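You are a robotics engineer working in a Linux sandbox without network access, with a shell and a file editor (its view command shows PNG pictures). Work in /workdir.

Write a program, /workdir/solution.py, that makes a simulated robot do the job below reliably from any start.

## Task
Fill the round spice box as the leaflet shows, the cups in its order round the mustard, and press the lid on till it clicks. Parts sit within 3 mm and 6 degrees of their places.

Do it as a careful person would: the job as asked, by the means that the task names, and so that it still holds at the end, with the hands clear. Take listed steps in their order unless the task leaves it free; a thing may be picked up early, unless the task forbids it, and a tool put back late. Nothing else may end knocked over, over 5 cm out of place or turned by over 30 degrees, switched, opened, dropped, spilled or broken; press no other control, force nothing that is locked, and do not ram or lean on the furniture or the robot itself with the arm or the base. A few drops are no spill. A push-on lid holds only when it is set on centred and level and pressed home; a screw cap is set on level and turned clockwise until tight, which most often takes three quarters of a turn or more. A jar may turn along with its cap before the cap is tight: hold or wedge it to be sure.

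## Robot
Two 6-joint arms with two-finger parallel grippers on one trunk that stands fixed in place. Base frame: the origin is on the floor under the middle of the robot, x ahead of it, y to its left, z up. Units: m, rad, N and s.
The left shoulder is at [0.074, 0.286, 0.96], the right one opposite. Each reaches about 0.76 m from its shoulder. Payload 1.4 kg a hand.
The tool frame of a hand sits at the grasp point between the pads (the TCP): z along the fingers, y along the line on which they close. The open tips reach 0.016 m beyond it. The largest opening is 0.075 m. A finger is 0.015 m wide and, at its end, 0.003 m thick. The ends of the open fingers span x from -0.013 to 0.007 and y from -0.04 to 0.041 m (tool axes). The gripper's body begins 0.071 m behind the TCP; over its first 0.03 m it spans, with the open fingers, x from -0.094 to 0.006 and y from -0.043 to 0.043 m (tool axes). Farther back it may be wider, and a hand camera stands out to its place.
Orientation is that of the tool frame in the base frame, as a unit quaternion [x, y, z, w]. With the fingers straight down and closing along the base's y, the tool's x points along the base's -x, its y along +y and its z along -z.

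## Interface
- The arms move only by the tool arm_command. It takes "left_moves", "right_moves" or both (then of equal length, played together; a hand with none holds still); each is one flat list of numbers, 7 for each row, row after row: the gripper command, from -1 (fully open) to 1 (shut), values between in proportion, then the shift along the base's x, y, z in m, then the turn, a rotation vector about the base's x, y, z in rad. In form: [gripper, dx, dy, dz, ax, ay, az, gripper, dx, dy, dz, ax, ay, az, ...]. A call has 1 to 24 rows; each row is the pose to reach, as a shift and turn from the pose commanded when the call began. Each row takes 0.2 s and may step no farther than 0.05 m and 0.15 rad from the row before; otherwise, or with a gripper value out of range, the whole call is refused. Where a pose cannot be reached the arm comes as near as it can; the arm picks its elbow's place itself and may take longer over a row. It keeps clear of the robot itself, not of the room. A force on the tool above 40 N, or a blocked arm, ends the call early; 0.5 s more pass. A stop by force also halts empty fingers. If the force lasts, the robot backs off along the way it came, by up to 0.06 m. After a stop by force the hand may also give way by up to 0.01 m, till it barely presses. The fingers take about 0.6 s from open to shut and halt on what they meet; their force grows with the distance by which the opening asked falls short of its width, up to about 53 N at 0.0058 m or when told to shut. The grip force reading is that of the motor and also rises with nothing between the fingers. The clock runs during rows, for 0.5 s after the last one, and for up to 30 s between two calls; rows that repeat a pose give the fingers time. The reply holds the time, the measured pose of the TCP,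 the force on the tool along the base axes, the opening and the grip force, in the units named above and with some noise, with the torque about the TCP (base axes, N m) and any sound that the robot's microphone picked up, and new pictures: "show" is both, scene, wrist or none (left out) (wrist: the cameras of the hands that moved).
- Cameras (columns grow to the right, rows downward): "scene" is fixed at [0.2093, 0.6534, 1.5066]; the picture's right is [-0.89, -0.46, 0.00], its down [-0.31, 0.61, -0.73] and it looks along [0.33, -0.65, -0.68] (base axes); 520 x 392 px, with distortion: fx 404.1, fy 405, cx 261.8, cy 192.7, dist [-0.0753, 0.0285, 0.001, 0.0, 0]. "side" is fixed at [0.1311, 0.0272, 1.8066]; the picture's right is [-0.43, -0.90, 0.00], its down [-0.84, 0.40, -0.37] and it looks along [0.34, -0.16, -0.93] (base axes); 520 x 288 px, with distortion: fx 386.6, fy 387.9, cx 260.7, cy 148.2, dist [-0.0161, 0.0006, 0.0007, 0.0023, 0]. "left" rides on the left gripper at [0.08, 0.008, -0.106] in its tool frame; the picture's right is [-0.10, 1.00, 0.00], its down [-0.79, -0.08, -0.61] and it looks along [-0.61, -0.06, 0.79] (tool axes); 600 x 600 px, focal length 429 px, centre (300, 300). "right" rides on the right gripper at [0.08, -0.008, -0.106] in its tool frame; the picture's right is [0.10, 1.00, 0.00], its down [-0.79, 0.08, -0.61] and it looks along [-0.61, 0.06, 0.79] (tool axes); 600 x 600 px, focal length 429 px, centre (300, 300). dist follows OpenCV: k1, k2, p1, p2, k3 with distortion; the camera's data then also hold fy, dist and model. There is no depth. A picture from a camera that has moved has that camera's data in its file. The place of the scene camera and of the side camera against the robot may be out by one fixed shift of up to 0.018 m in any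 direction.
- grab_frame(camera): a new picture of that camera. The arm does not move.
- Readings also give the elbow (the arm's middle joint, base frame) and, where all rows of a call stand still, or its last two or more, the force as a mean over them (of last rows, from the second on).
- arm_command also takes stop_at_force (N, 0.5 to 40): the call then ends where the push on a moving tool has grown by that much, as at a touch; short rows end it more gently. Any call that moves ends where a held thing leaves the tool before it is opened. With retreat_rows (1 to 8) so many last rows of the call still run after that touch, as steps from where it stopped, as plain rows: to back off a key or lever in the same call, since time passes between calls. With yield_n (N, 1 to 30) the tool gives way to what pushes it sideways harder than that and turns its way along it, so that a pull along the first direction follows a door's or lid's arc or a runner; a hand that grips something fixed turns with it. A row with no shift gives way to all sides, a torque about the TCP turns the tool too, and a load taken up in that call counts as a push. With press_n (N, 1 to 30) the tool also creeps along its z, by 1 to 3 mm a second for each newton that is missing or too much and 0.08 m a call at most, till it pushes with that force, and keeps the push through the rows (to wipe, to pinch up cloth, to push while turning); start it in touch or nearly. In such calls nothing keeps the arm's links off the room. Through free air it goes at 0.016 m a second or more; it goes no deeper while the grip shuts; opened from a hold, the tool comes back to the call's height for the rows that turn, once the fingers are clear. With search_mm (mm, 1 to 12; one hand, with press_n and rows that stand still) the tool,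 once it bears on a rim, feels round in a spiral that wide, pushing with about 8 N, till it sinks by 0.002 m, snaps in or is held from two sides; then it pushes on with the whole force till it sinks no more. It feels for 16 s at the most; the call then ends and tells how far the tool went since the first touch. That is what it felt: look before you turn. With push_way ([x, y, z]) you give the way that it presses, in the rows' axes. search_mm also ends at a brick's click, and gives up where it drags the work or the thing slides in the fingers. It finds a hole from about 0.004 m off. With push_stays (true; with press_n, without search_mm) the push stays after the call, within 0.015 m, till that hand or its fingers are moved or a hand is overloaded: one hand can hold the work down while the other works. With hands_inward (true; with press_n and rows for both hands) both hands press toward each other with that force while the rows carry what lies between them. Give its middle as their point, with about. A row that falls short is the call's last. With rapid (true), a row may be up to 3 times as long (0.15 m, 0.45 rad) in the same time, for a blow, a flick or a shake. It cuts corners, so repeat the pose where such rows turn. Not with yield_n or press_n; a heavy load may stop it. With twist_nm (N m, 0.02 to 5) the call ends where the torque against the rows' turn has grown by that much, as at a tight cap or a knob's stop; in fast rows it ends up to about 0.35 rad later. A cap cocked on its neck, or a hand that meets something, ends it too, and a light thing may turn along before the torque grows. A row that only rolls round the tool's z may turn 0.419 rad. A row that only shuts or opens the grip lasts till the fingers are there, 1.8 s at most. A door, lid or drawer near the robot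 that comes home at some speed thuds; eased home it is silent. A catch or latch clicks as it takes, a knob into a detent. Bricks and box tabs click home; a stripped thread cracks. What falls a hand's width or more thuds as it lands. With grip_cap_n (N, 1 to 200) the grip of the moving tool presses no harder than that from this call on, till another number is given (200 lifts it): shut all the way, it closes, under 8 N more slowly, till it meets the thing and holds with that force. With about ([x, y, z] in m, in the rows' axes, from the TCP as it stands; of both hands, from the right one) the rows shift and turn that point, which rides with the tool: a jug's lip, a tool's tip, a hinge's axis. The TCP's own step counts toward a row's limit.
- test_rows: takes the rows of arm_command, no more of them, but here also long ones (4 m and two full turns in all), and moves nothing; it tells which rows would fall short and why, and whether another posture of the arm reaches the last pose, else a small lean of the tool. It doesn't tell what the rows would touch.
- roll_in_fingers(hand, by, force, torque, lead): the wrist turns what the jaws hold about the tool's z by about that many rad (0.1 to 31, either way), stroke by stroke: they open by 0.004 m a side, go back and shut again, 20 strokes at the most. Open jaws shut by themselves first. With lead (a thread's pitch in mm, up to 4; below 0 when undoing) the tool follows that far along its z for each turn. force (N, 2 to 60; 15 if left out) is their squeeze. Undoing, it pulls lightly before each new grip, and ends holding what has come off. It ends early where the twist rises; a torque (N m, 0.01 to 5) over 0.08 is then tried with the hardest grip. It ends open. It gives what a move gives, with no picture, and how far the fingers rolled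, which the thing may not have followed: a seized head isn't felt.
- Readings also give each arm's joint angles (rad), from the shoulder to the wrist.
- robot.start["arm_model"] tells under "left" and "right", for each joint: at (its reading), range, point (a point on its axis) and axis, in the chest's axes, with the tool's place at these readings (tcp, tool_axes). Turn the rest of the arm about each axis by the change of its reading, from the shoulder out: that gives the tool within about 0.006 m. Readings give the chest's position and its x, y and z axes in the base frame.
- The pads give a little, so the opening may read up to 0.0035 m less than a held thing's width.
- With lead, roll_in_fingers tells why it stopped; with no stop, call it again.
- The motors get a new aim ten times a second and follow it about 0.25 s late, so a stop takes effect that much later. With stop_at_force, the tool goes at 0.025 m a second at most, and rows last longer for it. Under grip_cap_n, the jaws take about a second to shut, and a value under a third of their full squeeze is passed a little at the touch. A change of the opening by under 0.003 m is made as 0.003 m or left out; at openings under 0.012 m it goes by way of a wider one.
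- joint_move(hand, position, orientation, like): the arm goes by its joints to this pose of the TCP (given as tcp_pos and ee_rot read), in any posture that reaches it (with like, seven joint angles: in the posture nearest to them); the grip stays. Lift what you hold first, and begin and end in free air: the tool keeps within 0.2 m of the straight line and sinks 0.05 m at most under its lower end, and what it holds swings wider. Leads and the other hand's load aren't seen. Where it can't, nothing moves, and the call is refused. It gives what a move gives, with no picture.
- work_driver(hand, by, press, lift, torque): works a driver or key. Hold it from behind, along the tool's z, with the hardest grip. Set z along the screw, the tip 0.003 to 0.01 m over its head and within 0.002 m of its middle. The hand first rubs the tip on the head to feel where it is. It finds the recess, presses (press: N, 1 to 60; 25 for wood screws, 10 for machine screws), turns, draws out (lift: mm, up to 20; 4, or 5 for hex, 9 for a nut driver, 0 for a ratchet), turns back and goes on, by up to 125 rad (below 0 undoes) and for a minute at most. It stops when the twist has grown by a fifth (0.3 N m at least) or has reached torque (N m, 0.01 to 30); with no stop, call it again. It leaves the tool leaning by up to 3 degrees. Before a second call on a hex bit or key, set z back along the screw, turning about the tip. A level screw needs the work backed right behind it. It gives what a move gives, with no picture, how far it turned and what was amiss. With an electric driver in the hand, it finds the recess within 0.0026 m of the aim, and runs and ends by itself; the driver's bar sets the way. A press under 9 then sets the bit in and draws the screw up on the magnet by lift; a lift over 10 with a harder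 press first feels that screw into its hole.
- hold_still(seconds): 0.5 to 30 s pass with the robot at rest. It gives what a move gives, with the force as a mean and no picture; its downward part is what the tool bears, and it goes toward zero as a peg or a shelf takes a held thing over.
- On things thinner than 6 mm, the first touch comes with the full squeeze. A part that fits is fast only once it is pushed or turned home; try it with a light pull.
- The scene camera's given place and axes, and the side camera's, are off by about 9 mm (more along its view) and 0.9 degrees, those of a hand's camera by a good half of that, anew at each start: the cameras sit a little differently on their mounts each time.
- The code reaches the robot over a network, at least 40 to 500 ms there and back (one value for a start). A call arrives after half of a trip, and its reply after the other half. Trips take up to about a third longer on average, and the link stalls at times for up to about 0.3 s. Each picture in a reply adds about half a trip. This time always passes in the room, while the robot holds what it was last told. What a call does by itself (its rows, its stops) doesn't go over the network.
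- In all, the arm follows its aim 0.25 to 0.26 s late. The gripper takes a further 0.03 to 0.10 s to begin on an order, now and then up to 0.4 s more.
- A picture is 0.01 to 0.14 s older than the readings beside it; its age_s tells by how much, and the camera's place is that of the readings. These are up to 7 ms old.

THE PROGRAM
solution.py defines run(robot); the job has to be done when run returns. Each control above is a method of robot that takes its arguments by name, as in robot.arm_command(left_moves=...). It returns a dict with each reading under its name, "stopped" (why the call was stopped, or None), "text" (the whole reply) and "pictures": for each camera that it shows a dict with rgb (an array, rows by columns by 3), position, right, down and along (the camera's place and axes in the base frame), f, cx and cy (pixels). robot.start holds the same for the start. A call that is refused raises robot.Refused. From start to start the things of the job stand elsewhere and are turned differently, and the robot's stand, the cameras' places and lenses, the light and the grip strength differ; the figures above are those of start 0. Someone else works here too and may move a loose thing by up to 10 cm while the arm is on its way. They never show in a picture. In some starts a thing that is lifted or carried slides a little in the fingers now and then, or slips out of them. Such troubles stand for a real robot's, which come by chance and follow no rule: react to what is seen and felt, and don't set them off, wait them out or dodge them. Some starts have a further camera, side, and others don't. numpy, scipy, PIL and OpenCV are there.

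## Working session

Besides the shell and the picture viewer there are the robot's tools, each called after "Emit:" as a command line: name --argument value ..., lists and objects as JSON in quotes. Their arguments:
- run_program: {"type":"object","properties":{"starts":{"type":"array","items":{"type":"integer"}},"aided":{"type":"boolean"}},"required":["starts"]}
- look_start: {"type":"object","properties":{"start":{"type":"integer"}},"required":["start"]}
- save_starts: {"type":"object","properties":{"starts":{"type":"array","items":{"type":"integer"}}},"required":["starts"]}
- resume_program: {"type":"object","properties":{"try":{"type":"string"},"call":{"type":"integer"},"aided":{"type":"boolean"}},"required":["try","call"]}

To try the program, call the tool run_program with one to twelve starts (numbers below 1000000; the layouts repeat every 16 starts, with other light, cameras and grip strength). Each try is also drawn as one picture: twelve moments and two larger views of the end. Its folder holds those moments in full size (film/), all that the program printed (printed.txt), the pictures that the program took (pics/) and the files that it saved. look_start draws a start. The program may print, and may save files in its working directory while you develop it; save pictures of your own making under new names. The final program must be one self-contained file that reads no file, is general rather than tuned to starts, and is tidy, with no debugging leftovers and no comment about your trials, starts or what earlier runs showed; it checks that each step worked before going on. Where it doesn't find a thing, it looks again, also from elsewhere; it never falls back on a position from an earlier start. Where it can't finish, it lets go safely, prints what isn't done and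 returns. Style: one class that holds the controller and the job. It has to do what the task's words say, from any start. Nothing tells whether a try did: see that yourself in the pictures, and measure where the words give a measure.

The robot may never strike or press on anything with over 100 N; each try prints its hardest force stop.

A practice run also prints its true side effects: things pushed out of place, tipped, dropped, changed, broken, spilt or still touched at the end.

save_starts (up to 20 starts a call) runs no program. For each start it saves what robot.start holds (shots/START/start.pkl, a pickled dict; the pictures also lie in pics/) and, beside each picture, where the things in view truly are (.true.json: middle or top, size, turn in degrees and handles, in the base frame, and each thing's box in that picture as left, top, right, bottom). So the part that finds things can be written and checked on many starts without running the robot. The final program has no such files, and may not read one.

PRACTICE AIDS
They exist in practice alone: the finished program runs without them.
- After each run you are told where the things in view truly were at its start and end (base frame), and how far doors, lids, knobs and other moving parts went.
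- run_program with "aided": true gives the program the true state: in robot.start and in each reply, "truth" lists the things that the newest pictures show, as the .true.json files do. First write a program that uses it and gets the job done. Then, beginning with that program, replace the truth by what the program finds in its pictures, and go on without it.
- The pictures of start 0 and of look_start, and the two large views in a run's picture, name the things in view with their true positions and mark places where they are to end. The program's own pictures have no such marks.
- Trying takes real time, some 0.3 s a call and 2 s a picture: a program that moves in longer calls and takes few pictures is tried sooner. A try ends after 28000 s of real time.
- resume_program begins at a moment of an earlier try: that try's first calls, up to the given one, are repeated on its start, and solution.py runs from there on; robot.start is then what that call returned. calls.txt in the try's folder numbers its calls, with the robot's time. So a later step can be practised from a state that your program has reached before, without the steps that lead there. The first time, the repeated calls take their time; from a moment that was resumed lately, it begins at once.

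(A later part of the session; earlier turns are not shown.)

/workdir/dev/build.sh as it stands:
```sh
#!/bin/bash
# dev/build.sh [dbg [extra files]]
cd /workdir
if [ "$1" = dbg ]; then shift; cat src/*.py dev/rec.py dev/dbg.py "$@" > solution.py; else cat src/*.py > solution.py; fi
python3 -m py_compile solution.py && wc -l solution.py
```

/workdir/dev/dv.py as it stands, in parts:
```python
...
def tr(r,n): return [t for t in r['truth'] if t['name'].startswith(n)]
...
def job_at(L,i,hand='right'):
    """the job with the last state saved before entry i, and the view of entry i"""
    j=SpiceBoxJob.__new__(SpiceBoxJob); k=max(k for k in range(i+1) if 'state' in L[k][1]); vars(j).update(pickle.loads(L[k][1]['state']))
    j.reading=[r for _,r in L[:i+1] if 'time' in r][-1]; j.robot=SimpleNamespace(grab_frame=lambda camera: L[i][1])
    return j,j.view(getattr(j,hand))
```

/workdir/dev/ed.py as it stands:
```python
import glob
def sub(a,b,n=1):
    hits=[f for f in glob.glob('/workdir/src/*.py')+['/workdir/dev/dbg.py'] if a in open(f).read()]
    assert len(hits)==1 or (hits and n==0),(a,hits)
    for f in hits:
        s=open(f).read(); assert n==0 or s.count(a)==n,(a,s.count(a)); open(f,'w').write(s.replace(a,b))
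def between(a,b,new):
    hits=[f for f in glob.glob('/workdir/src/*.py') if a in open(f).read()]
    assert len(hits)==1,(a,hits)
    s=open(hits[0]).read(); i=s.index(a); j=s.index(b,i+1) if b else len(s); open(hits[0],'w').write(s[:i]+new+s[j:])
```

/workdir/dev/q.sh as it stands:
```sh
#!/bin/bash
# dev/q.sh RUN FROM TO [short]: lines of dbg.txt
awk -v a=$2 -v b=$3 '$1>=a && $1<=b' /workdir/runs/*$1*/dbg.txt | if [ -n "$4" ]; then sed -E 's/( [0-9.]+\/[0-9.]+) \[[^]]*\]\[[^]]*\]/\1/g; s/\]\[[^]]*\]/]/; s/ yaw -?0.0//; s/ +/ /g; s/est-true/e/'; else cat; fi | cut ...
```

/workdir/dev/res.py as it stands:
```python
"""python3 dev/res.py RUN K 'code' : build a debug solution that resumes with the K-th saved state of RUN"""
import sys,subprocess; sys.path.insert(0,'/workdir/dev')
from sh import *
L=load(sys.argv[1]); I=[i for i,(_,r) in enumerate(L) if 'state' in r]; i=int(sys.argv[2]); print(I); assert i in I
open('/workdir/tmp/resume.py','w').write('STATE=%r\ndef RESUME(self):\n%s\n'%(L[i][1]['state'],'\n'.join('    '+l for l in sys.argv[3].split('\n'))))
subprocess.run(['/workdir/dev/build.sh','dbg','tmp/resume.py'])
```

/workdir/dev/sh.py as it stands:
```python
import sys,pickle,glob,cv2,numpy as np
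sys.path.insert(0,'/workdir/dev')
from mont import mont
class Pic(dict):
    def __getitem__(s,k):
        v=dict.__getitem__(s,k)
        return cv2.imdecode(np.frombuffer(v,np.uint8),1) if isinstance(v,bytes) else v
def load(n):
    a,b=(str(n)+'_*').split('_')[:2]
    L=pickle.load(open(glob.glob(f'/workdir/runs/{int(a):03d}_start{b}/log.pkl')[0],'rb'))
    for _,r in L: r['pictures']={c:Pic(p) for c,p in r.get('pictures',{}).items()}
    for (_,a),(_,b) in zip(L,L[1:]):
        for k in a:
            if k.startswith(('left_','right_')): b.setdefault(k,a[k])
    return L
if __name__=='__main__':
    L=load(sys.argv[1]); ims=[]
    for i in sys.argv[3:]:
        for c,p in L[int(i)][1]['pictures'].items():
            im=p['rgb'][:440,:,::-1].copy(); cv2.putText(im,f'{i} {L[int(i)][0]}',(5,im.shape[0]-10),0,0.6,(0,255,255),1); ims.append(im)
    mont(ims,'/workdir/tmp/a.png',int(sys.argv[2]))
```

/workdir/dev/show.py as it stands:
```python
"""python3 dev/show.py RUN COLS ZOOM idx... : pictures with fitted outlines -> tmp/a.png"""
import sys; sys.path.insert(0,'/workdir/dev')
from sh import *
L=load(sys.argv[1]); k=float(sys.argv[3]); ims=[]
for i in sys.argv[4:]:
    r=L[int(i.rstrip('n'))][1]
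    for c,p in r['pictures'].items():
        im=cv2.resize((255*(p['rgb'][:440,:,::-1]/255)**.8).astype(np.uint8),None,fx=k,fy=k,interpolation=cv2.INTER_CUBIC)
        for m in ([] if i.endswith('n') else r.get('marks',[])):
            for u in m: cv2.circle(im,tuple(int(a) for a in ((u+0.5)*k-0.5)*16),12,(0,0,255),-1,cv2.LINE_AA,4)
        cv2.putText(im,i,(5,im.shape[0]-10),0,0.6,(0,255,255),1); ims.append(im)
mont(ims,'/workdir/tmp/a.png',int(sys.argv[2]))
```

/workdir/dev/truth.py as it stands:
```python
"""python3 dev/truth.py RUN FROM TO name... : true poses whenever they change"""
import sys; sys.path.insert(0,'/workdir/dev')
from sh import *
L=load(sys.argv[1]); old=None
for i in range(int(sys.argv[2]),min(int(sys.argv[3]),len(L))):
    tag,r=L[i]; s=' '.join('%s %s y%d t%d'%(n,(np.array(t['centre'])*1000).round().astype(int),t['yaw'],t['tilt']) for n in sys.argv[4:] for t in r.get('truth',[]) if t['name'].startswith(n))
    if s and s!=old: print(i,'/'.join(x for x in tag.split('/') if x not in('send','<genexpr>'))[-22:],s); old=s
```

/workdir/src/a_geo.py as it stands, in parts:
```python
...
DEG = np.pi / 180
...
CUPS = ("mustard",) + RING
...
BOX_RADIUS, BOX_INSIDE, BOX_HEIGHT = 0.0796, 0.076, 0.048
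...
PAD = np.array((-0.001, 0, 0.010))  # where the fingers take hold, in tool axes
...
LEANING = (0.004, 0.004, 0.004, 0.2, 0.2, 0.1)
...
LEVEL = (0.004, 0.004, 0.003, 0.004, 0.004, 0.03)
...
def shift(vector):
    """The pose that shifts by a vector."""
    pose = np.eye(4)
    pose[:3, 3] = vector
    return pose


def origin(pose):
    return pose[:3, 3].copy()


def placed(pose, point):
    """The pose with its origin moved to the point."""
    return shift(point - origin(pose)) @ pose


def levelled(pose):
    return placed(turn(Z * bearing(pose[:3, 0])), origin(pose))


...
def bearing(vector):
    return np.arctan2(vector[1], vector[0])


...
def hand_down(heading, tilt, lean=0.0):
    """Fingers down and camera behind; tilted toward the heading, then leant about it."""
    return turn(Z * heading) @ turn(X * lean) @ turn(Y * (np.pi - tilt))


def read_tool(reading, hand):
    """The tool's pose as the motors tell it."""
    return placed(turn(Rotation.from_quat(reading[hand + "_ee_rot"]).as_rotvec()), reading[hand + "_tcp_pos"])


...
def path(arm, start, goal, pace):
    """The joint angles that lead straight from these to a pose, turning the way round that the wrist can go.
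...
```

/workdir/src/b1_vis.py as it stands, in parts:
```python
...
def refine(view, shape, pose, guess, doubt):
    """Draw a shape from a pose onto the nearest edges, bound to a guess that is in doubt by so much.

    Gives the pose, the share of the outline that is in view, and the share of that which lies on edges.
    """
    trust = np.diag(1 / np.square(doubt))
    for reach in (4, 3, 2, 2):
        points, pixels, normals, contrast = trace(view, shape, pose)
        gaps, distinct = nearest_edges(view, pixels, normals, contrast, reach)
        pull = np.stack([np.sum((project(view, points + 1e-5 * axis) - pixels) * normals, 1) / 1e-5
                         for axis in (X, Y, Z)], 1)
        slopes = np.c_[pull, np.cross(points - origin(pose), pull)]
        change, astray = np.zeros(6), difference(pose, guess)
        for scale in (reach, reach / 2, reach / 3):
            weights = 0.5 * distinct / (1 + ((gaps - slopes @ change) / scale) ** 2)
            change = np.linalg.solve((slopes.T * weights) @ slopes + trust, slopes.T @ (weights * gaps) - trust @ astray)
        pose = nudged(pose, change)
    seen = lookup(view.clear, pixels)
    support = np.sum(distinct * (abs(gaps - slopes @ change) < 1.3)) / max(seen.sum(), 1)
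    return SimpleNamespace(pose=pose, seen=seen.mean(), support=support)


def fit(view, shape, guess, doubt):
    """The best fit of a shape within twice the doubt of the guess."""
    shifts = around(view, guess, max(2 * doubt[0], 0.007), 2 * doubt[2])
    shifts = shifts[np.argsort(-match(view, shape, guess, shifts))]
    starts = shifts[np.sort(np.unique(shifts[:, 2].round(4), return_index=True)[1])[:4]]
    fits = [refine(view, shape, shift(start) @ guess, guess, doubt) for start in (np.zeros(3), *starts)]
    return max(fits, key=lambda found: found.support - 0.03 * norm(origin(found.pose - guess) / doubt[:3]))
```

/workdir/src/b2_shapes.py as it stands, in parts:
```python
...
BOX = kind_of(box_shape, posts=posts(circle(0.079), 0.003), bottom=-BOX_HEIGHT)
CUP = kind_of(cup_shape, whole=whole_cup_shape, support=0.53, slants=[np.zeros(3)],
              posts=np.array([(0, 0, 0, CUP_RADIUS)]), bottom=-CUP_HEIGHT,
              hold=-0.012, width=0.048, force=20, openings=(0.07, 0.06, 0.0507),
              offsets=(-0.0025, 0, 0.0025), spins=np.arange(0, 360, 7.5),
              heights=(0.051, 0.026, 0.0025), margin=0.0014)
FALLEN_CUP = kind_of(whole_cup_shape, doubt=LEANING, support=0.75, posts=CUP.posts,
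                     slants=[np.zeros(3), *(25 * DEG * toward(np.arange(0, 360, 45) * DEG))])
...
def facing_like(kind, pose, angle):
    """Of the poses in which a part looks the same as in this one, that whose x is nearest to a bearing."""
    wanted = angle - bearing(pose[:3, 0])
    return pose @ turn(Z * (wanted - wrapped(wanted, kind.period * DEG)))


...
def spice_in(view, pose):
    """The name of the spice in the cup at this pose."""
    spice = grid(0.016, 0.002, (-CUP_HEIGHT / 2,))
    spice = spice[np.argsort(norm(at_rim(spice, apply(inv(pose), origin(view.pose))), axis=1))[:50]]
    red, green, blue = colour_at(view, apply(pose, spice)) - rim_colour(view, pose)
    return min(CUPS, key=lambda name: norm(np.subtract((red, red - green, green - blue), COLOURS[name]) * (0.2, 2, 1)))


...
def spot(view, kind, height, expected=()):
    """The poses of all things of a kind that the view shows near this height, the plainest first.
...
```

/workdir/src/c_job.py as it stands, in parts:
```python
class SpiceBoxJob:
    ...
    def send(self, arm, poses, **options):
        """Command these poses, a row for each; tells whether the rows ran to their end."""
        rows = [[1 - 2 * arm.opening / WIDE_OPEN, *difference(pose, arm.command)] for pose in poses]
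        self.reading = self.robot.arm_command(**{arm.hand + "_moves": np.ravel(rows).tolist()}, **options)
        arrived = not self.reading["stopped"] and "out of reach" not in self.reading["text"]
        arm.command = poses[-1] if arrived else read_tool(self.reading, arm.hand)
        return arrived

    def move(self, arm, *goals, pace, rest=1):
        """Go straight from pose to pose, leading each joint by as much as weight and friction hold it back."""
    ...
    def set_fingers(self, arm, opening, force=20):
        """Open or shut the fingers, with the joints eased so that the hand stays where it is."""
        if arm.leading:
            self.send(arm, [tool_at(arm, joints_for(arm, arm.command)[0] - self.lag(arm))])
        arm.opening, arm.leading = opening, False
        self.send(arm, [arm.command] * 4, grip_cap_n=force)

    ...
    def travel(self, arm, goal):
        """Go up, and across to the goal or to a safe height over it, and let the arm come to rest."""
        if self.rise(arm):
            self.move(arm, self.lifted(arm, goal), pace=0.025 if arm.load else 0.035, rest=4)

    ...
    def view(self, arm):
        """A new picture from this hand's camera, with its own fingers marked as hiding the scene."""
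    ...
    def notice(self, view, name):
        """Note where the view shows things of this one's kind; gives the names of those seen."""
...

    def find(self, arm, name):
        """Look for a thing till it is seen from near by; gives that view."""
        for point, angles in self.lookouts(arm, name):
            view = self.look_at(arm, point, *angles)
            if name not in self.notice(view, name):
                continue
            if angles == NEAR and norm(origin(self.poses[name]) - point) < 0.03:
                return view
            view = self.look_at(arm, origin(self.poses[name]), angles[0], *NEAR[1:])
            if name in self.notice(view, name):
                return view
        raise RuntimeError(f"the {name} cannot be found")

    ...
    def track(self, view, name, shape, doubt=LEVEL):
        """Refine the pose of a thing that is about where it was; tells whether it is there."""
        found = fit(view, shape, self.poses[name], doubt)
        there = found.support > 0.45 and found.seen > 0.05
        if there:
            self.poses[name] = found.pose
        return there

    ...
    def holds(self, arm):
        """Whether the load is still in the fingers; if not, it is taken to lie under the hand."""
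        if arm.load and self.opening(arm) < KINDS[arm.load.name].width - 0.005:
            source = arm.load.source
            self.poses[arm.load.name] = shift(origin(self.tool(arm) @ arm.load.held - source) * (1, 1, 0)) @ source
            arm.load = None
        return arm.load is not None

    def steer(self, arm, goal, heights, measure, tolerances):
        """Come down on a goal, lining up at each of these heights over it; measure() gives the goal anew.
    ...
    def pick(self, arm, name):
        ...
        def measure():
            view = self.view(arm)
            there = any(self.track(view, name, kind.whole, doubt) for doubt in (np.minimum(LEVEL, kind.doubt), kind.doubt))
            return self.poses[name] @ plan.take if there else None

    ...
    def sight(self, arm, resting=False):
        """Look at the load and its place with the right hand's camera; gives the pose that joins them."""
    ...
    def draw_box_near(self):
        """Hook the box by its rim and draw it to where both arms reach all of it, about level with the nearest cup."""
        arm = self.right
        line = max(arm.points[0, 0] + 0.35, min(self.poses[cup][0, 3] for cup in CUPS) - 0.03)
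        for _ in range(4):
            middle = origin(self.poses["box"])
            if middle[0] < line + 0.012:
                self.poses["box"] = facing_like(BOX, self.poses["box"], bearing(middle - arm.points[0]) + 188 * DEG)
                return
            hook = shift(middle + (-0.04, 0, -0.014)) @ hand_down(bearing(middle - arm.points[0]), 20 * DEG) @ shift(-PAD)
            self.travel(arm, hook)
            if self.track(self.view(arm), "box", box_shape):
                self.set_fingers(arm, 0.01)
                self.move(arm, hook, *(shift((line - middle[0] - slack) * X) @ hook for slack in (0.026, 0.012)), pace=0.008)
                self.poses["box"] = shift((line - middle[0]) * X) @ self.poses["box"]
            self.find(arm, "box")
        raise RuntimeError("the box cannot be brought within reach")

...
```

```bash
cd /workdir; cat > tmp/e.py <<'E'
import sys; sys.path.insert(0,'/workdir/dev')
from ed import *
sub('doubt=LEANING, support=0.75','doubt=LEANING, support=0.72')
sub('''    def find(self, arm, name):''','''    def sees(self, view, name):
        """Note where the view shows this thing, if it does; a cup that has been handled may lean on something."""
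        if name in self.notice(view, name):
            return True
        if name in CUPS and self.tries[name]:
            for pose in spot(view, FALLEN_CUP, self.table + BOX_HEIGHT):
                if spice_in(view, pose) == name and 0.025 < pose[2, 3] - self.table < 0.09:
                    self.poses[name] = pose
                    return True
        return False

    def find(self, arm, name):''')
sub('''            if name not in self.notice(view, name):
                continue''','''            if not self.sees(view, name):
                continue''')
sub('''            if name in self.notice(view, name):
                return view''','''            if self.sees(view, name):
                return view''')
E
python3 tmp/e.py; python3 dev/res.py 29_216 162 'self.pack(self.right, CUPS[:3])' 2>&1 | cut -c1-200
```

```text
1342 solution.py
[57, 88, 116, 145, 162]
```

Emit:
resume_program --try "029_start216" --call 161 --aided true

```text
start 216: the program ran to its end; ended at 587 s after 90 calls; force stops 0; side effects: none; picture: runs/033_start216/film.png
truly, at the start (base frame, m): round spice box middle [0.548, -0.099, 0.764], turned -86.0 degrees; mustard cup middle [0.495, -0.366, 0.762], turned -90.0 degrees; turmeric cup middle [0.409, -0.267, 0.762], turned -90.0 degrees; chilli powder cup middle [0.494, -0.266, 0.762], turned -90.0 degrees; urad dal cup middle [0.579, -0.266, 0.762], turned -90.0 degrees; cumin cup middle [0.41, -0.467, 0.762], turned -90.0 degrees; fennel cup middle [0.495, -0.466, 0.762], turned -90.0 degrees; chana dal cup middle [0.41, -0.367, 0.762], turned -90.0 degrees; inner plate middle [0.441, 0.109, 0.755], turned -86.0 degrees; cinnamon stick middle [0.565, -0.341, 0.751], turned -90.0 degrees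; cinnamon stick middle [0.565, -0.431, 0.751], turned -90.0 degrees; little spice spoon middle [0.625, -0.441, 0.754], turned -90.0 degrees; spice box lid middle [0.585, 0.252, 0.773], turned -86.0 degrees; blue tray middle [0.516, 0.183, 0.747], turned -86.0 degrees; navy tray middle [0.52, -0.366, 0.747], turned -90.0 degrees; dishcloth middle [0.556, -0.697, 0.759], its own corners [[0.514, -0.674, 0.741], [0.511, -0.753, 0.747], [0.653, -0.744, 0.742], [0.7, -0.622, 0.741]], 27% lying open
truly, at the end (base frame, m): round spice box middle [0.352, -0.057, 0.764], turned -96.0 degrees; mustard cup middle [0.351, -0.058, 0.762], turned -54.0 degrees; turmeric cup middle [0.409, -0.267, 0.762], turned -90.0 degrees; chilli powder cup middle [0.342, -0.008, 0.762], turned -16.0 degrees; urad dal cup middle [0.305, -0.04, 0.762], turned -101.0 degrees; cumin cup middle [0.41, -0.467, 0.762], turned -90.0 degrees; fennel cup middle [0.495, -0.466, 0.762], turned -90.0 degrees; chana dal cup middle [0.41, -0.367, 0.762], turned -90.0 degrees; inner plate middle [0.438, 0.117, 0.755], turned -87.0 degrees; cinnamon stick middle [0.565, -0.341, 0.751], turned -90.0 degrees; cinnamon stick middle [0.565, -0.431, 0.751], turned -90.0 degrees; little spice spoon middle [0.625, -0.441, 0.754], turned -90.0 degrees; spice box lid middle [0.585, 0.257, 0.773], turned -87.0 degrees; blue tray middle [0.515, 0.189, 0.747], turned -87.0 degrees; navy tray middle [0.52, -0.366, 0.747], turned -90.0 degrees
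```

```bash
cd /workdir; dev/q.sh 033_start216 0 200 s | cut -c1-150; cat runs/033*/printed.txt | tail -5 | cut -c1-200
```

```text
0 PACK ('mustard', 'urad dal', 'chilli')
2 notice urad dal 1 False 
4 notice urad dal 2 False 
6 notice urad dal 3 False 
8 notice urad dal 5 True 
10 notice urad dal 0 False 
12 notice urad dal 2 True 
14 notice urad dal 0 False 
15 !! None ['right hand out of reach, approached as far as the arm can: row 5 (row 5: joint 4 at its end (1 is at the shoulder); short by 0.015 m and 
16 notice urad dal 0 False 
19 notice urad dal 3 False 
21 notice urad dal 0 False 
23 notice urad dal 0 False 
25 notice urad dal 0 False 
28 notice urad dal 1 False 
30 notice urad dal 4 False 
32 notice urad dal 3 True 
34 notice urad dal 2 True 
34 PICK urad dal try 3 [333.6 -37.6 787.7] t 498.1
34 plan op 0.07 tilt 5 lean 1 leeway 106.8
37 at [-0.5 -1.6 40.6] urad 0.74/1.00 Fz 0
39 at [-0.5 -0.7 19.7] urad 0.73/1.00 Fz 1
41 at [-0.9 -0.5 -0.1] urad 0.66/1.00 Fz -0
43 fingers 0 0.0472 16.8
47 at [-1.1 -0.5 54.1] urad 0.78/0.82 box 0.78/0.59 e [-0.2 -0.3 1.2] tilt 1 Fz 0
49 at [-0.0 0.8 28.3] box 0.82/0.61 e [-0.1 0.0 0.4] tilt 1 Fz 0
51 at [0.1 -0.1 3.5] box 0.86/0.54 e [-0.0 0.2 0.8] tilt 1 Fz 0
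53 fingers 0.0507 0.0512 0.0
56 notice box 1 True 0.70 0.69 0.68 0.39 0.30
56 notice mustard 2 True 
56 packed mustard True [0.9 0.3 0.0] e [0.5 0.2 -0.0] tilt 0
56 packed urad dal True [-0.5 0.8 0.0] e [0.2 -0.6 0.1] tilt 0
58 notice chilli 1 True 
58 PICK chilli try 1 [527.6 -262.2 787.3] t 537.6
58 plan op 0.07 tilt 21 lean 1 leeway 101.2
61 at [2.5 -1.1 42.9] chill 0.98/1.00 Fz 0
63 at [1.7 -0.0 21.9] chill 0.99/1.00 Fz 1
65 at [-0.9 -0.1 0.3] chill 0.99/1.00 Fz 0
67 fingers 0 0.0472 16.4
71 at [-0.2 -1.6 53.5] chill 0.85/0.82 box 0.76/0.61 e [0.1 0.1 0.7] tilt 1 Fz 0
73 at [-2.0 -1.5 50.7] chill 0.82/0.82 box 0.78/0.60 e [0.2 -0.8 0.0] tilt 1 Fz -1
75 at [-1.4 -1.6 51.7] chill 0.83/0.82 box 0.81/0.60 e [1.1 -0.7 0.2] tilt 0 Fz 0
77 at [-0.6 0.3 49.2] chill 0.81/0.82 box 0.81/0.60 e [1.0 -0.9 0.6] tilt 0 Fz -1
79 at [-1.0 -0.0 26.1] box 0.79/0.57 e [0.4 -0.2 0.7] tilt 0 Fz 0
81 at [-0.7 0.0 3.6] box 0.80/0.54 e [0.9 -0.1 0.3] tilt 0 Fz -0
83 fingers 0.0507 0.0504 0.0
86 notice box 1 True 0.74 0.72 0.54 0.33
86 notice mustard 3 True 
86 packed mustard True [1.1 0.2 0.0] e [0.3 0.2 -0.0] tilt 0
86 packed urad dal True [-0.5 0.4 0.0] e [0.0 -0.2 0.2] tilt 0
86 packed chilli True [0.4 0.2 0.0] e [0.5 0.2 0.3] tilt 0
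88 END real 270 s, sim 587 s {'mustard': 2, 'urad dal': 3, 'turmeric': 0, 'chana dal': 0, 'fennel': 0, 'cumin': 0, 'plate': 0, 'spoon': 0, 'first stic
```

```bash
cd /workdir; python3 dev/truth.py 33_216 0 45 urad 2>&1 | cut -c1-130; grep '!!' runs/033*/dbg.txt | cut -c1-400; cat > tmp/t.py <<'E'
exec(open('/workdir/dev/dv.py').read())
L=load('33_216')
for i in (0,7,9,11,13,15,17): r=L[i][1]; print(i,r['time'],r['right_tcp_pos'],r['right_joint angles'],r['right_opening'])
j,v=job_at(L,8); print(j.right.limits.T, j.right.zero)
E
python3 tmp/t.py 2>&1 | cut -c1-220; python3 dev/show.py 33_216 3 0.7 8n 10n 12n 14n 16n 32n 2>&1 | cut -c1-200
```

```text
0 dule_as_main/_run_code urad [305 -44 762] y-110 t0
43 et_fingers/set_fingers urad [304 -45 762] y-110 t0
44 ravel/travel/rise/move urad [304 -45 821] y-110 t0
15 !! None ['right hand out of reach, approached as far as the arm can: row 5 (row 5: joint 4 at its end (1 is at the shoulder); short by 0.015 m and 0.017 rad)'] F [-0.1, -1.4, -0.7] op 0.0752
0 347.8 [0.1992, 0.0292, 0.9222] [1.14, 0.637, 0.0, 1.237, 1.415, 1.658, 0.625] 0.0752
7 383.9 [0.2938, -0.1989, 0.9609] [0.405, 0.11, 0.0, 1.784, 1.283, 1.705, 0.557] 0.0752
9 389.8 [0.1576, 0.0354, 0.9088] [1.246, 0.614, 0.0, 1.332, 1.353, 1.639, 0.625] 0.0752
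11 396.5 [0.2627, -0.0372, 0.9555] [0.895, 0.424, 0.0, 1.407, 1.365, 1.684, 0.607] 0.0752
13 400.7 [0.1586, 0.0349, 0.9111] [1.243, 0.611, 0.0, 1.326, 1.36, 1.634, 0.618] 0.0752
15 406.5 [0.1654, 0.0873, 0.951] [1.286, 0.752, 0.0, 0.908, 1.531, 1.669, 0.576] 0.0752
17 416.3 [0.3683, -0.4217, 0.9514] [-0.363, 0.422, 0.0, 1.429, 1.311, 1.578, -0.063] 0.0752
[[-2.58 -1.54  0.03 -1.54  0.03 -2.06]
 [ 3.02  2.06  3.05  1.54  3.11  2.06]] [ 0.   -0.    0.24 -0.24  1.57  0.  ]
```

View /workdir/tmp/a.png

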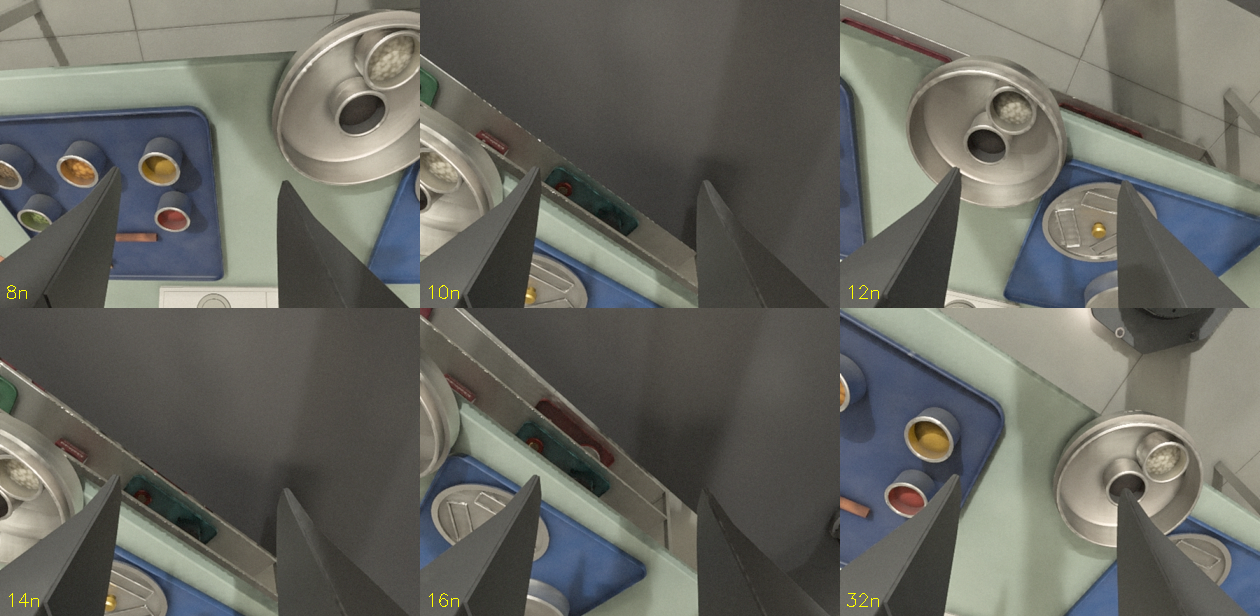

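```bash
cd /workdir; cat > tmp/e.py <<'E'
import sys; sys.path.insert(0,'/workdir/dev')
from ed import *
sub('''        arrived = not self.reading["stopped"] and "out of reach" not in self.reading["text"]
        arm.command = poses[-1] if arrived else read_tool(self.reading, arm.hand)
''','''        reached = read_tool(self.reading, arm.hand)
        cut_short = self.reading["stopped"] or "out of reach" in self.reading["text"]
        arrived = not cut_short and norm(origin(reached - poses[-1])) < 0.04
        arm.command = poses[-1] if arrived else reached
''')
E
python3 tmp/e.py
cat > tmp/t.py <<'E'
exec(open('/workdir/dev/dv.py').read())
for s in (208,209,210,211,216,218,220,221,222,223):
    L=pickle.load(open('runs/029_start%d/log.pkl'%s,'rb')); out=[]
    for h in ('left','right'):
        c=np.array(L[0][1][h+'_tcp_pos']); D=[]
        for t,r in L[1:]:
            m=r['call'][1].get(h+'_moves')
            if m:
                c=c+m[-6:-3]
                if r['stopped'] or 'out of reach' in r['text'] or 'press_n' in r['call'][1]: c=np.array(r[h+'_tcp_pos'])
                D.append(norm(c-r[h+'_tcp_pos'])*1e3)
        out+=[np.median(D),max(D)]
    print(s,np.array(out))
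E
python3 tmp/t.py 2>&1 | cut -c1-220
python3 dev/res.py 29_216 116 'arm=self.right
for n,d in (("urad dal",(-.087,.069,.014)),("chilli",(.1,.033,.014))):
    self.find(arm,n); self.count_try(n); self.pick(arm,n)
    g=shift(d)@self.tool(arm); self.travel(arm,g); self.move(arm,g,pace=.01); self.poses[n]=shift(np.array(d)*(1,1,0))@self.poses[n]; self.set_fingers(arm,.07); arm.load=None
    self.pack(arm,CUPS[:CUPS.index(n)+1])' 2>&1 | cut -c1-200
```

```text
208 [ 3.62 19.8   2.33 14.06]
209 [ 2.89 14.41  2.27 12.78]
210 [ 3.09 19.57  2.17 12.13]
211 [ 2.71 26.37  2.52 13.28]
216 [ 2.79  3.    2.72 12.47]
218 [ 2.72 17.42  2.11 10.34]
220 [ 3.03 34.32  2.68 10.02]
221 [ 2.56 18.66  2.38 11.88]
222 [ 2.75 18.32  3.04  8.7 ]
223 [ 3.16 19.79  2.63 14.04]
1348 solution.py
[57, 88, 116, 145, 162]
```

Emit:
resume_program --try "029_start216" --call 116 --aided true

```text
start 216: the program ran to its end; ended at 464 s after 113 calls; force stops 0; side effects: none; picture: runs/034_start216/film.png
truly, at the start (base frame, m): round spice box middle [0.548, -0.099, 0.764], turned -86.0 degrees; mustard cup middle [0.495, -0.366, 0.762], turned -90.0 degrees; turmeric cup middle [0.409, -0.267, 0.762], turned -90.0 degrees; chilli powder cup middle [0.494, -0.266, 0.762], turned -90.0 degrees; urad dal cup middle [0.579, -0.266, 0.762], turned -90.0 degrees; cumin cup middle [0.41, -0.467, 0.762], turned -90.0 degrees; fennel cup middle [0.495, -0.466, 0.762], turned -90.0 degrees; chana dal cup middle [0.41, -0.367, 0.762], turned -90.0 degrees; inner plate middle [0.441, 0.109, 0.755], turned -86.0 degrees; cinnamon stick middle [0.565, -0.341, 0.751], turned -90.0 degrees; cinnamon stick middle [0.565, -0.431, 0.751], turned -90.0 degrees; little spice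 spoon middle [0.625, -0.441, 0.754], turned -90.0 degrees; spice box lid middle [0.585, 0.252, 0.773], turned -86.0 degrees; blue tray middle [0.516, 0.183, 0.747], turned -86.0 degrees; navy tray middle [0.52, -0.366, 0.747], turned -90.0 degrees; dishcloth middle [0.556, -0.697, 0.759], its own corners [[0.514, -0.674, 0.741], [0.511, -0.753, 0.747], [0.653, -0.744, 0.742], [0.7, -0.622, 0.741]], 27% lying open
truly, at the end (base frame, m): round spice box middle [0.385, -0.092, 0.764], turned -85.0 degrees; mustard cup middle [0.385, -0.093, 0.762], turned -43.0 degrees; turmeric cup middle [0.409, -0.267, 0.762], turned -90.0 degrees; chilli powder cup middle [0.377, -0.041, 0.762], turned -12.0 degrees; urad dal cup middle [0.338, -0.074, 0.762], turned -111.0 degrees; cumin cup middle [0.41, -0.467, 0.762], turned -90.0 degrees; fennel cup middle [0.495, -0.466, 0.762], turned -90.0 degrees; chana dal cup middle [0.41, -0.367, 0.762], turned -90.0 degrees; inner plate middle [0.441, 0.109, 0.755], turned -86.0 degrees; cinnamon stick middle [0.565, -0.341, 0.751], turned -90.0 degrees; cinnamon stick middle [0.565, -0.431, 0.751], turned -90.0 degrees; little spice spoon middle [0.625, -0.441, 0.754], turned -90.0 degrees; spice box lid middle [0.585, 0.252, 0.773], turned -86.0 degrees; blue tray middle [0.516, 0.183, 0.747], turned -86.0 degrees; navy tray middle [0.52, -0.366, 0.747], turned -90.0 degrees
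```

```bash
cd /workdir; dev/q.sh 034_start216 0 200 s | cut -c1-150; cat runs/034*/printed.txt | tail -5 | cut -c1-200;  python3 dev/truth.py 34_216 0 200 urad chilli 2>&1 | cut -c1-130 | grep -E 't[1-9][0-9]'
```

```text
2 notice urad dal 1 True 
2 PICK urad dal try 1 [614.0 -262.0 789.6] t 263.8
2 plan op 0.07 tilt 21 lean 0 leeway 14.9
5 at [0.8 -0.5 43.1] urad 0.93/1.00 Fz -1
7 at [1.7 -0.3 23.3] urad 0.95/1.00 Fz -1
9 at [1.2 -0.2 1.5] urad 0.96/1.00 Fz -0
11 fingers 0 0.0472 16.9
16 fingers 0.07 0.07 0.0
16 PACK ('mustard', 'urad dal')
19 notice urad dal 2 True 
19 PICK urad dal try 2 [521.0 -191.0 781.6] t 294.4
19 plan op 0.07 tilt 5 lean -1 leeway 28.3
22 LOST urad 0.38/1.00
22 LOST urad 0.40/1.00
22 STEER FAILED
25 notice box 1 True 0.72 0.70 0.46 0.46 0.41 0.40 0.38
25 notice mustard 2 True 
25 packed mustard True [1.0 0.6 -0.0] e [-0.4 -0.1 -0.0] tilt 0
27 notice urad dal 1 False 
29 notice urad dal 1 False 
29 PICK urad dal try 3 [526.6 -176.7 790.8] t 323.3
29 plan op 0.07 tilt 7 lean -27 leeway 27.4
32 at [0.6 0.6 46.0] urad 0.88/1.00 Fz 1
34 at [0.2 0.5 43.4] urad 0.86/1.00 Fz 1
36 at [0.4 0.6 21.2] urad 0.88/1.00 Fz -0
38 at [0.3 0.4 2.1] urad 0.89/1.00 Fz 0
40 at [0.8 0.4 2.7] urad 0.89/1.00 Fz 0
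42 at [0.1 0.7 0.5] urad 0.87/1.00 Fz 0
44 fingers 0 0.046 16.8
48 at [-1.9 -2.3 53.2] urad 0.83/0.81 box 0.81/0.63 e [-0.1 -0.2 0.1] tilt 1 Fz -0
50 at [0.5 -0.1 52.5] urad 0.80/0.81 box 0.82/0.63 e [-0.6 0.1 0.5] tilt 0 Fz 1
52 at [-1.9 -1.2 26.7] box 0.86/0.60 e [0.0 0.0 0.7] tilt 1 Fz 1
54 at [0.4 0.8 27.7] box 0.85/0.60 e [-0.6 0.2 0.7] tilt 0 Fz 1
56 at [-0.9 -0.7 3.4] box 0.84/0.63 e [0.1 0.7 0.4] tilt 0 Fz 0
58 at [0.1 0.0 3.2] box 0.84/0.62 e [0.1 0.5 0.2] tilt 0 Fz 1
60 fingers 0.0507 0.0512 0.0
63 notice box 1 True 0.70 0.70 0.44 0.43 0.42 0.33
63 notice mustard 2 True 
63 packed mustard True [0.6 0.6 0.0] e [-0.2 0.3 0.0] tilt 0
63 packed urad dal True [0.3 -0.4 -0.0] e [-1.0 -0.4 1.1] tilt 0
65 notice chilli 1 True 
65 PICK chilli try 1 [527.9 -261.9 787.1] t 381.5
65 plan op 0.07 tilt 21 lean 1 leeway 100.7
68 at [2.0 -0.6 42.5] chill 0.98/1.00 Fz 0
70 at [-0.2 -0.7 21.4] chill 0.99/1.00 Fz 0
72 at [-0.4 -0.2 1.4] chill 0.98/1.00 Fz 1
74 fingers 0 0.0468 16.7
79 fingers 0.07 0.07 0.0
79 PACK ('mustard', 'urad dal', 'chilli')
82 notice chilli 1 True 
82 PICK chilli try 2 [624.6 -229.5 788.7] t 412.9
82 plan op 0.07 tilt 26 lean 1 leeway 25.5
85 at [3.6 -2.5 44.9] chill 0.93/1.00 Fz 1
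87 at [1.7 -0.5 42.4] chill 0.94/1.00 Fz 0
89 at [0.0 0.5 21.1] chill 0.95/1.00 Fz 1
91 at [1.6 0.7 2.4] chill 0.93/1.00 Fz 0
93 at [-0.1 0.1 -0.7] chill 0.94/1.00 Fz 0
95 fingers 0 0.0472 16.1
99 at [-0.3 -0.9 54.3] chill 0.85/0.83 box 0.65/0.59 e [-1.2 -1.0 2.4] tilt 1 Fz -2
101 at [-0.9 -0.1 28.4] box 0.65/0.58 e [-0.6 -1.2 2.6] tilt 1 Fz 0
103 at [-1.1 0.4 4.5] box 0.75/0.53 e [-0.3 -0.6 1.7] tilt 1 Fz 0
105 at [-0.4 0.5 3.7] box 0.77/0.53 e [-0.3 -0.5 2.0] tilt 1 Fz 0
107 fingers 0.0507 0.0512 0.1
110 notice box 1 True 0.74 0.74 0.73 0.45 0.43 0.41 0.32
110 notice mustard 3 True 
110 packed mustard True [0.8 0.5 0.0] e [-0.4 0.1 0.0] tilt 0
110 packed urad dal True [-0.1 0.4 0.0] e [-0.0 -0.5 0.4] tilt 0
110 packed chilli True [-0.7 -1.1 -0.0] e [-0.5 0.1 0.2] tilt 0
112 END real 233 s, sim 464 s {'mustard': 2, 'urad dal': 3, 'chilli': 2, 'turmeric': 0, 'chana dal': 0, 'fennel': 0, 'cumin': 0, 'plate': 0, 'spoon': 
16 et_fingers/set_fingers urad [ 494 -192  767] y-90 t29 chilli [ 494 -266  762] y-90 t0
44 et_fingers/set_fingers urad [ 494 -191  767] y-90 t29 chilli [ 494 -266  762] y-90 t0
45 ravel/travel/rise/move urad [ 492 -192  826] y-90 t29 chilli [ 494 -266  762] y-90 t0
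```

```bash
cd /workdir; cat > tmp/t.py <<'E'
exec(open('/workdir/dev/dv.py').read())
L=load('34_216')
for i in (19,27,29):
    j,v=job_at(L,i)
    for p in spot(v,CUP,j.table+.04): print(i,spice_in(v,p),fit(v,cup_shape,p,LEVEL).support,fit(v,whole_cup_shape,p,LEVEL).support)
for s in (211,220,221):
    L=pickle.load(open('runs/029_start%d/log.pkl'%s,'rb')); h='left'
    c=np.array(L[0][1][h+'_tcp_pos']); k=[i for i,(t,r) in enumerate(L) if 'press_n' in r['call'][1]][0]
    for i,(t,r) in enumerate(L):
        m=r['call'][1].get(h+'_moves')
        if m:
            c=c+m[-6:-3]
            if r['stopped'] or 'out of reach' in r['text'] or 'press_n' in r['call'][1]: c=np.array(r[h+'_tcp_pos'])
            if i>=k-2 or norm(c-r[h+'_tcp_pos'])>.012: print(s,i,t[-25:],r['call'][1].get('press_n'),np.array(r[h+'_tcp_pos'])*1e3,(r[h+'_tcp_pos']-c)*1e3,r['left_contact_force'],[x['centre'] for x in tr(r,'spice box lid')])
E
python3 tmp/t.py 2>&1 | cut -c1-180
```

```text
19 chilli 0.9958464928947154 0.9349453505135608
27 chilli 0.9880016417959147 0.9388081976739661
29 chilli 0.9959177711105143 0.9405731157861924
211 566 steer/move/<genexpr>/send None [417.3  69.2 839.2] [-3.87  1.57 -1.19] [0.2, 0.3, 0.0] [[0.42, 0.06, 0.811]]
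211 568 ress_lid/press/press/send 28 [435.8  57.8 826.7] [0. 0. 0.] [-7.7, 5.1, 22.9] [[0.439, 0.048, 0.803]]
211 569 ress_lid/press/press/send 1 [435.7  57.7 827.9] [0. 0. 0.] [-2.4, 1.5, 3.8] [[0.439, 0.048, 0.803]]
211 570 _fingers/set_fingers/send None [435.8  57.7 827.9] [0.1 0.  0. ] [-0.8, 1.5, 4.8] [[0.439, 0.048, 0.803]]
211 571 _fingers/set_fingers/send None [428.   62.3 823. ] [-7.7  4.6 -4.9] [-0.7, 0.9, 1.2] [[0.439, 0.048, 0.803]]
211 572 /rise/move/<genexpr>/send None [413.4  72.5 867.2] [-15.4   10.41 -18.28] [0.8, 0.0, -0.5] [[0.439, 0.048, 0.803]]
211 573 /rise/move/<genexpr>/send None [399.8  81.7 869.1] [-15.05  10.72 -18.81] [0.1, 0.2, -1.7] [[0.439, 0.048, 0.803]]
211 574 ravel/move/<genexpr>/send None [349.5 311.  922.1] [-14.71   8.82 -15.32] [-2.4, 0.2, -0.2] [[0.439, 0.048, 0.803]]
211 575 ravel/move/<genexpr>/send None [349.7 309.2 924.8] [-14.78  10.11 -17.14] [1.3, -1.1, -1.2] [[0.439, 0.048, 0.803]]
220 639 steer/move/<genexpr>/send None [424.3  22.4 840.6] [-2.49  1.75 -1.28] [-0.2, -0.4, 0.1] [[0.428, 0.015, 0.813]]
220 641 ress_lid/press/press/send 28 [442.9   7.5 824.2] [0. 0. 0.] [-4.4, 2.8, 15.3] [[0.446, 0.0, 0.803]]
220 642 ress_lid/press/press/send 1 [443.2   7.9 825.3] [0. 0. 0.] [-0.6, 1.4, 2.9] [[0.446, 0.0, 0.803]]
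220 643 _fingers/set_fingers/send None [443.2   7.9 825.2] [ 0.   0.  -0.1] [-1.1, 2.1, 4.2] [[0.446, 0.0, 0.803]]
220 644 _fingers/set_fingers/send None [442.    7.  823.9] [-1.2 -0.9 -1.4] [-1.8, 0.8, 3.8] [[0.446, 0.0, 0.803]]
220 645 /rise/move/<genexpr>/send None [423.9  19.4 861.7] [-17.66  13.36 -26.23] [-0.4, 0.4, -0.5] [[0.446, 0.0, 0.803]]
220 646 /rise/move/<genexpr>/send None [408.6  31.  866.3] [-16.67  12.57 -23.69] [-4.1, 3.0, -1.3] [[0.446, 0.0, 0.803]]
220 647 ravel/move/<genexpr>/send None [352.7 313.3 915.2] [-15.43  11.95 -22.16] [-0.7, -0.5, -1.5] [[0.446, 0.0, 0.803]]
220 648 ravel/move/<genexpr>/send None [352.  311.7 917.3] [-16.38  13.94 -24.61] [-0.3, 0.5, -0.6] [[0.446, 0.0, 0.803]]
221 470 steer/move/<genexpr>/send None [421.5  57.5 846.2] [-2.71  2.29 -1.26] [-0.3, 0.6, -0.6] [[0.423, 0.056, 0.812]]
221 472 ress_lid/press/press/send 28 [429.1  51.7 833.3] [0. 0. 0.] [-7.5, 5.0, 23.6] [[0.431, 0.051, 0.803]]
221 473 ress_lid/press/press/send 1 [429.1  51.9 835.3] [0. 0. 0.] [-2.9, 1.8, 2.8] [[0.431, 0.051, 0.803]]
221 474 _fingers/set_fingers/send None [429.1  51.9 835.3] [0. 0. 0.] [-3.2, 1.5, 4.4] [[0.431, 0.051, 0.803]]
221 475 _fingers/set_fingers/send None [426.5  53.4 829.2] [-2.6  1.5 -6.1] [-2.1, 0.4, -0.6] [[0.431, 0.051, 0.803]]
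221 476 /rise/move/<genexpr>/send None [421.4  57.3 875.7] [ -4.98   3.85 -17.56] [0.9, -0.4, -0.9] [[0.431, 0.051, 0.803]]
221 477 /rise/move/<genexpr>/send None [417.3  60.2 880.3] [ -4.09   3.45 -10.63] [0.5, 0.3, -0.6] [[0.431, 0.051, 0.803]]
221 478 ravel/move/<genexpr>/send None [364.  305.1 926.8] [ -3.89   3.   -12.35] [-1.2, 0.3, 0.1] [[0.431, 0.051, 0.803]]
221 479 ravel/move/<genexpr>/send None [363.9 303.1 929.1] [ -4.2    4.87 -14.58] [0.2, -0.1, -0.2] [[0.431, 0.051, 0.803]]
```

```bash
cd /workdir; cat > tmp/e.py <<'E'
import sys; sys.path.insert(0,'/workdir/dev')
from ed import *
between('    def sees(self','    def find(self','''    def sees(self, view, name):
        """Note where the view shows this thing, if it does; a cup that has been handled may lean on something."""
        seen = name in self.notice(view, name)
        if name not in CUPS or not self.tries[name]:
            return seen
        if not seen or fit(view, CUP.whole, self.poses[name], LEVEL).support < 0.55:
            for pose in spot(view, FALLEN_CUP, self.table + BOX_HEIGHT):
                if spice_in(view, pose) == name and 0.025 < pose[2, 3] - self.table < 0.09:
                    self.poses[name] = pose
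                    return True
        return seen

''')
E
python3 tmp/e.py; cat src/*.py | awk 'length>120 {print NR": "length": "$0}' | cut -c1-200
```

```text
392: 121:             change = np.linalg.solve((slopes.T * weights) @ slopes + trust, slopes.T @ (weights * gaps) - trust @ astray)
723: 122:         plans.append(SimpleNamespace(merit=merit, opening=opening, take=spin @ lean @ grasp, held=inv(last_spin @ grasp)))
869: 121:             free = [other for other in names if other not in seen and (kind is not CUP or other == spice_in(view, pose))]
956: 122:         self.poses[name] = placed(place @ levelled(inv(place) @ pose), origin(pose) + ray * (place - pose)[2, 3] / ray[2])
1001: 123:             there = any(self.track(view, name, kind.whole, doubt) for doubt in (np.minimum(LEVEL, kind.doubt), kind.doubt))
1050: 121:         return self.holds(arm) and self.steer(arm, goal, kind.heights, lambda: self.sight(arm), (0.0016, 0.0016, 0.0011))
1148: 122:             hook = shift(middle + (-0.04, 0, -0.014)) @ hand_down(bearing(middle - arm.points[0]), 20 * DEG) @ shift(-PAD)
1152: 125:                 self.move(arm, hook, *(shift((line - middle[0] - slack) * X) @ hook for slack in (0.026, 0.012)), pace=0.008)
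1177: 122:         seen = [name for name in names if name in seen and norm(origin(self.poses[name] - self.poses[base])) < BOX_INSIDE]
```

```bash
cd /workdir; python3 dev/truth.py 29_208 140 156 turmeric 2>&1 | cut -c1-130;  python3 dev/truth.py 29_209 120 132 urad 2>&1 | cut -c1-130; grep -H LOST runs/02[5-8]*/dbg.txt | cut -c1-150; cat > tmp/e.py <<'E'
import sys; sys.path.insert(0,'/workdir/dev')
from ed import *
sub('''            weights = 0.5 * distinct / (1 + ((gaps - slopes @ change) / scale) ** 2)
            change = np.linalg.solve((slopes.T * weights) @ slopes + trust, slopes.T @ (weights * gaps) - trust @ astray)
''','''            weighted = slopes.T * 0.5 * distinct / (1 + ((gaps - slopes @ change) / scale) ** 2)
            change = np.linalg.solve(weighted @ slopes + trust, weighted @ gaps - trust @ astray)
''')
sub('''        plans.append(SimpleNamespace(merit=merit, opening=opening, take=spin @ lean @ grasp, held=inv(last_spin @ grasp)))
''','''        take, held = spin @ lean @ grasp, inv(last_spin @ grasp)
        plans.append(SimpleNamespace(merit=merit, opening=opening, take=take, held=held))
''')
sub('''            free = [other for other in names if other not in seen and (kind is not CUP or other == spice_in(view, pose))]
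''','''            free = [other for other in ([spice_in(view, pose)] if kind is CUP else names) if other not in seen]
''')
sub('''        self.poses[name] = placed(place @ levelled(inv(place) @ pose), origin(pose) + ray * (place - pose)[2, 3] / ray[2])
''','''        point = origin(pose) + ray * (place - pose)[2, 3] / ray[2]
        self.poses[name] = placed(place @ levelled(inv(place) @ pose), point)
''')
sub('''            view = self.view(arm)
            there = any(self.track(view, name, kind.whole, doubt) for doubt in (np.minimum(LEVEL, kind.doubt), kind.doubt))
''','''            view, doubts = self.view(arm), (np.minimum(LEVEL, kind.doubt), kind.doubt)
            there = any(self.track(view, name, kind.whole, doubt) for doubt in doubts)
''')
sub('''        return self.holds(arm) and self.steer(arm, goal, kind.heights, lambda: self.sight(arm), (0.0016, 0.0016, 0.0011))
''','''        tolerances = (0.0016, 0.0016, 0.0011)
        return self.holds(arm) and self.steer(arm, goal, kind.heights, lambda: self.sight(arm), tolerances)
''')
between('            middle = origin(self.poses["box"])\n','            self.find(arm, "box")','''            middle = origin(self.poses["box"])
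            heading, way = bearing(middle - arm.points[0]), (line - middle[0]) * X
            if middle[0] < line + 0.012:
                self.poses["box"] = facing_like(BOX, self.poses["box"], heading + 188 * DEG)
                return
            hook = shift(middle + (-0.04, 0, -0.014)) @ hand_down(heading, 20 * DEG) @ shift(-PAD)
            self.travel(arm, hook)
            if self.track(self.view(arm), "box", box_shape):
                self.set_fingers(arm, 0.01)
                self.move(arm, hook, *(shift(way - slack * X) @ hook for slack in (0.026, 0.012)), pace=0.008)
                self.poses["box"] = shift(way) @ self.poses["box"]
''')
sub('''        seen = [name for name in names if name in seen and norm(origin(self.poses[name] - self.poses[base])) < BOX_INSIDE]
''','''        seen = [name for name in seen if norm(origin(self.poses[name] - self.poses[base])) < BOX_INSIDE]
''')
E
python3 tmp/e.py; cat src/*.py | awk 'length>120 {print NR": "length": "$0}' | cut -c1-200
```

```text
140 place/steer/steer/move turmeric [ 408 -229  762] y-91 t0
149 ick/travel/travel/move turmeric [ 481 -280  762] y-89 t0
120 et_fingers/set_fingers urad [ 575 -154  762] y-89 t0
127 ick/travel/travel/move urad [ 649 -164  762] y-88 t0
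runs/025_start3/dbg.txt:488 LOST  plate 0.78/0.84 [-0.2 0.0 -0.1][0.0 0.0 0.1] box 0.33/1.00 [-0.1 0.3 -0.8][-0.1 -0.2 -0.1]
runs/025_start3/dbg.txt:762 LOST  lid 0.85/0.86 [0.3 0.6 0.1][0.1 0.1 0.0] box 0.00/0.00 [0.0 0.0 0.0][0.0 0.0 0.0]
runs/025_start3/dbg.txt:805 LOST  lid 0.84/0.89 [-1.0 -0.7 -0.2][0.0 0.1 -0.0] box 0.00/0.00 [0.0 0.0 0.0][0.0 0.0 0.0]
runs/025_start3/dbg.txt:848 LOST  lid 0.83/0.89 [-0.6 -1.2 0.1][0.1 -0.1 0.1] box 0.00/0.00 [0.0 0.0 0.0][0.0 0.0 0.0]
runs/025_start3/dbg.txt:891 LOST  lid 0.83/0.90 [-0.2 -0.1 0.5][-0.1 0.0 -0.1] box 0.00/0.00 [0.0 0.0 0.0][0.0 0.0 0.0]
runs/025_start3/dbg.txt:934 LOST  lid 0.84/0.87 [0.7 0.6 0.4][-0.1 -0.1 -0.0] box 0.00/0.00 [0.0 0.0 0.0][0.0 0.0 0.0]
runs/025_start5/dbg.txt:514 LOST  spoon 0.57/0.63 [-0.6 -0.3 0.2][-0.1 -0.1 0.2]
```

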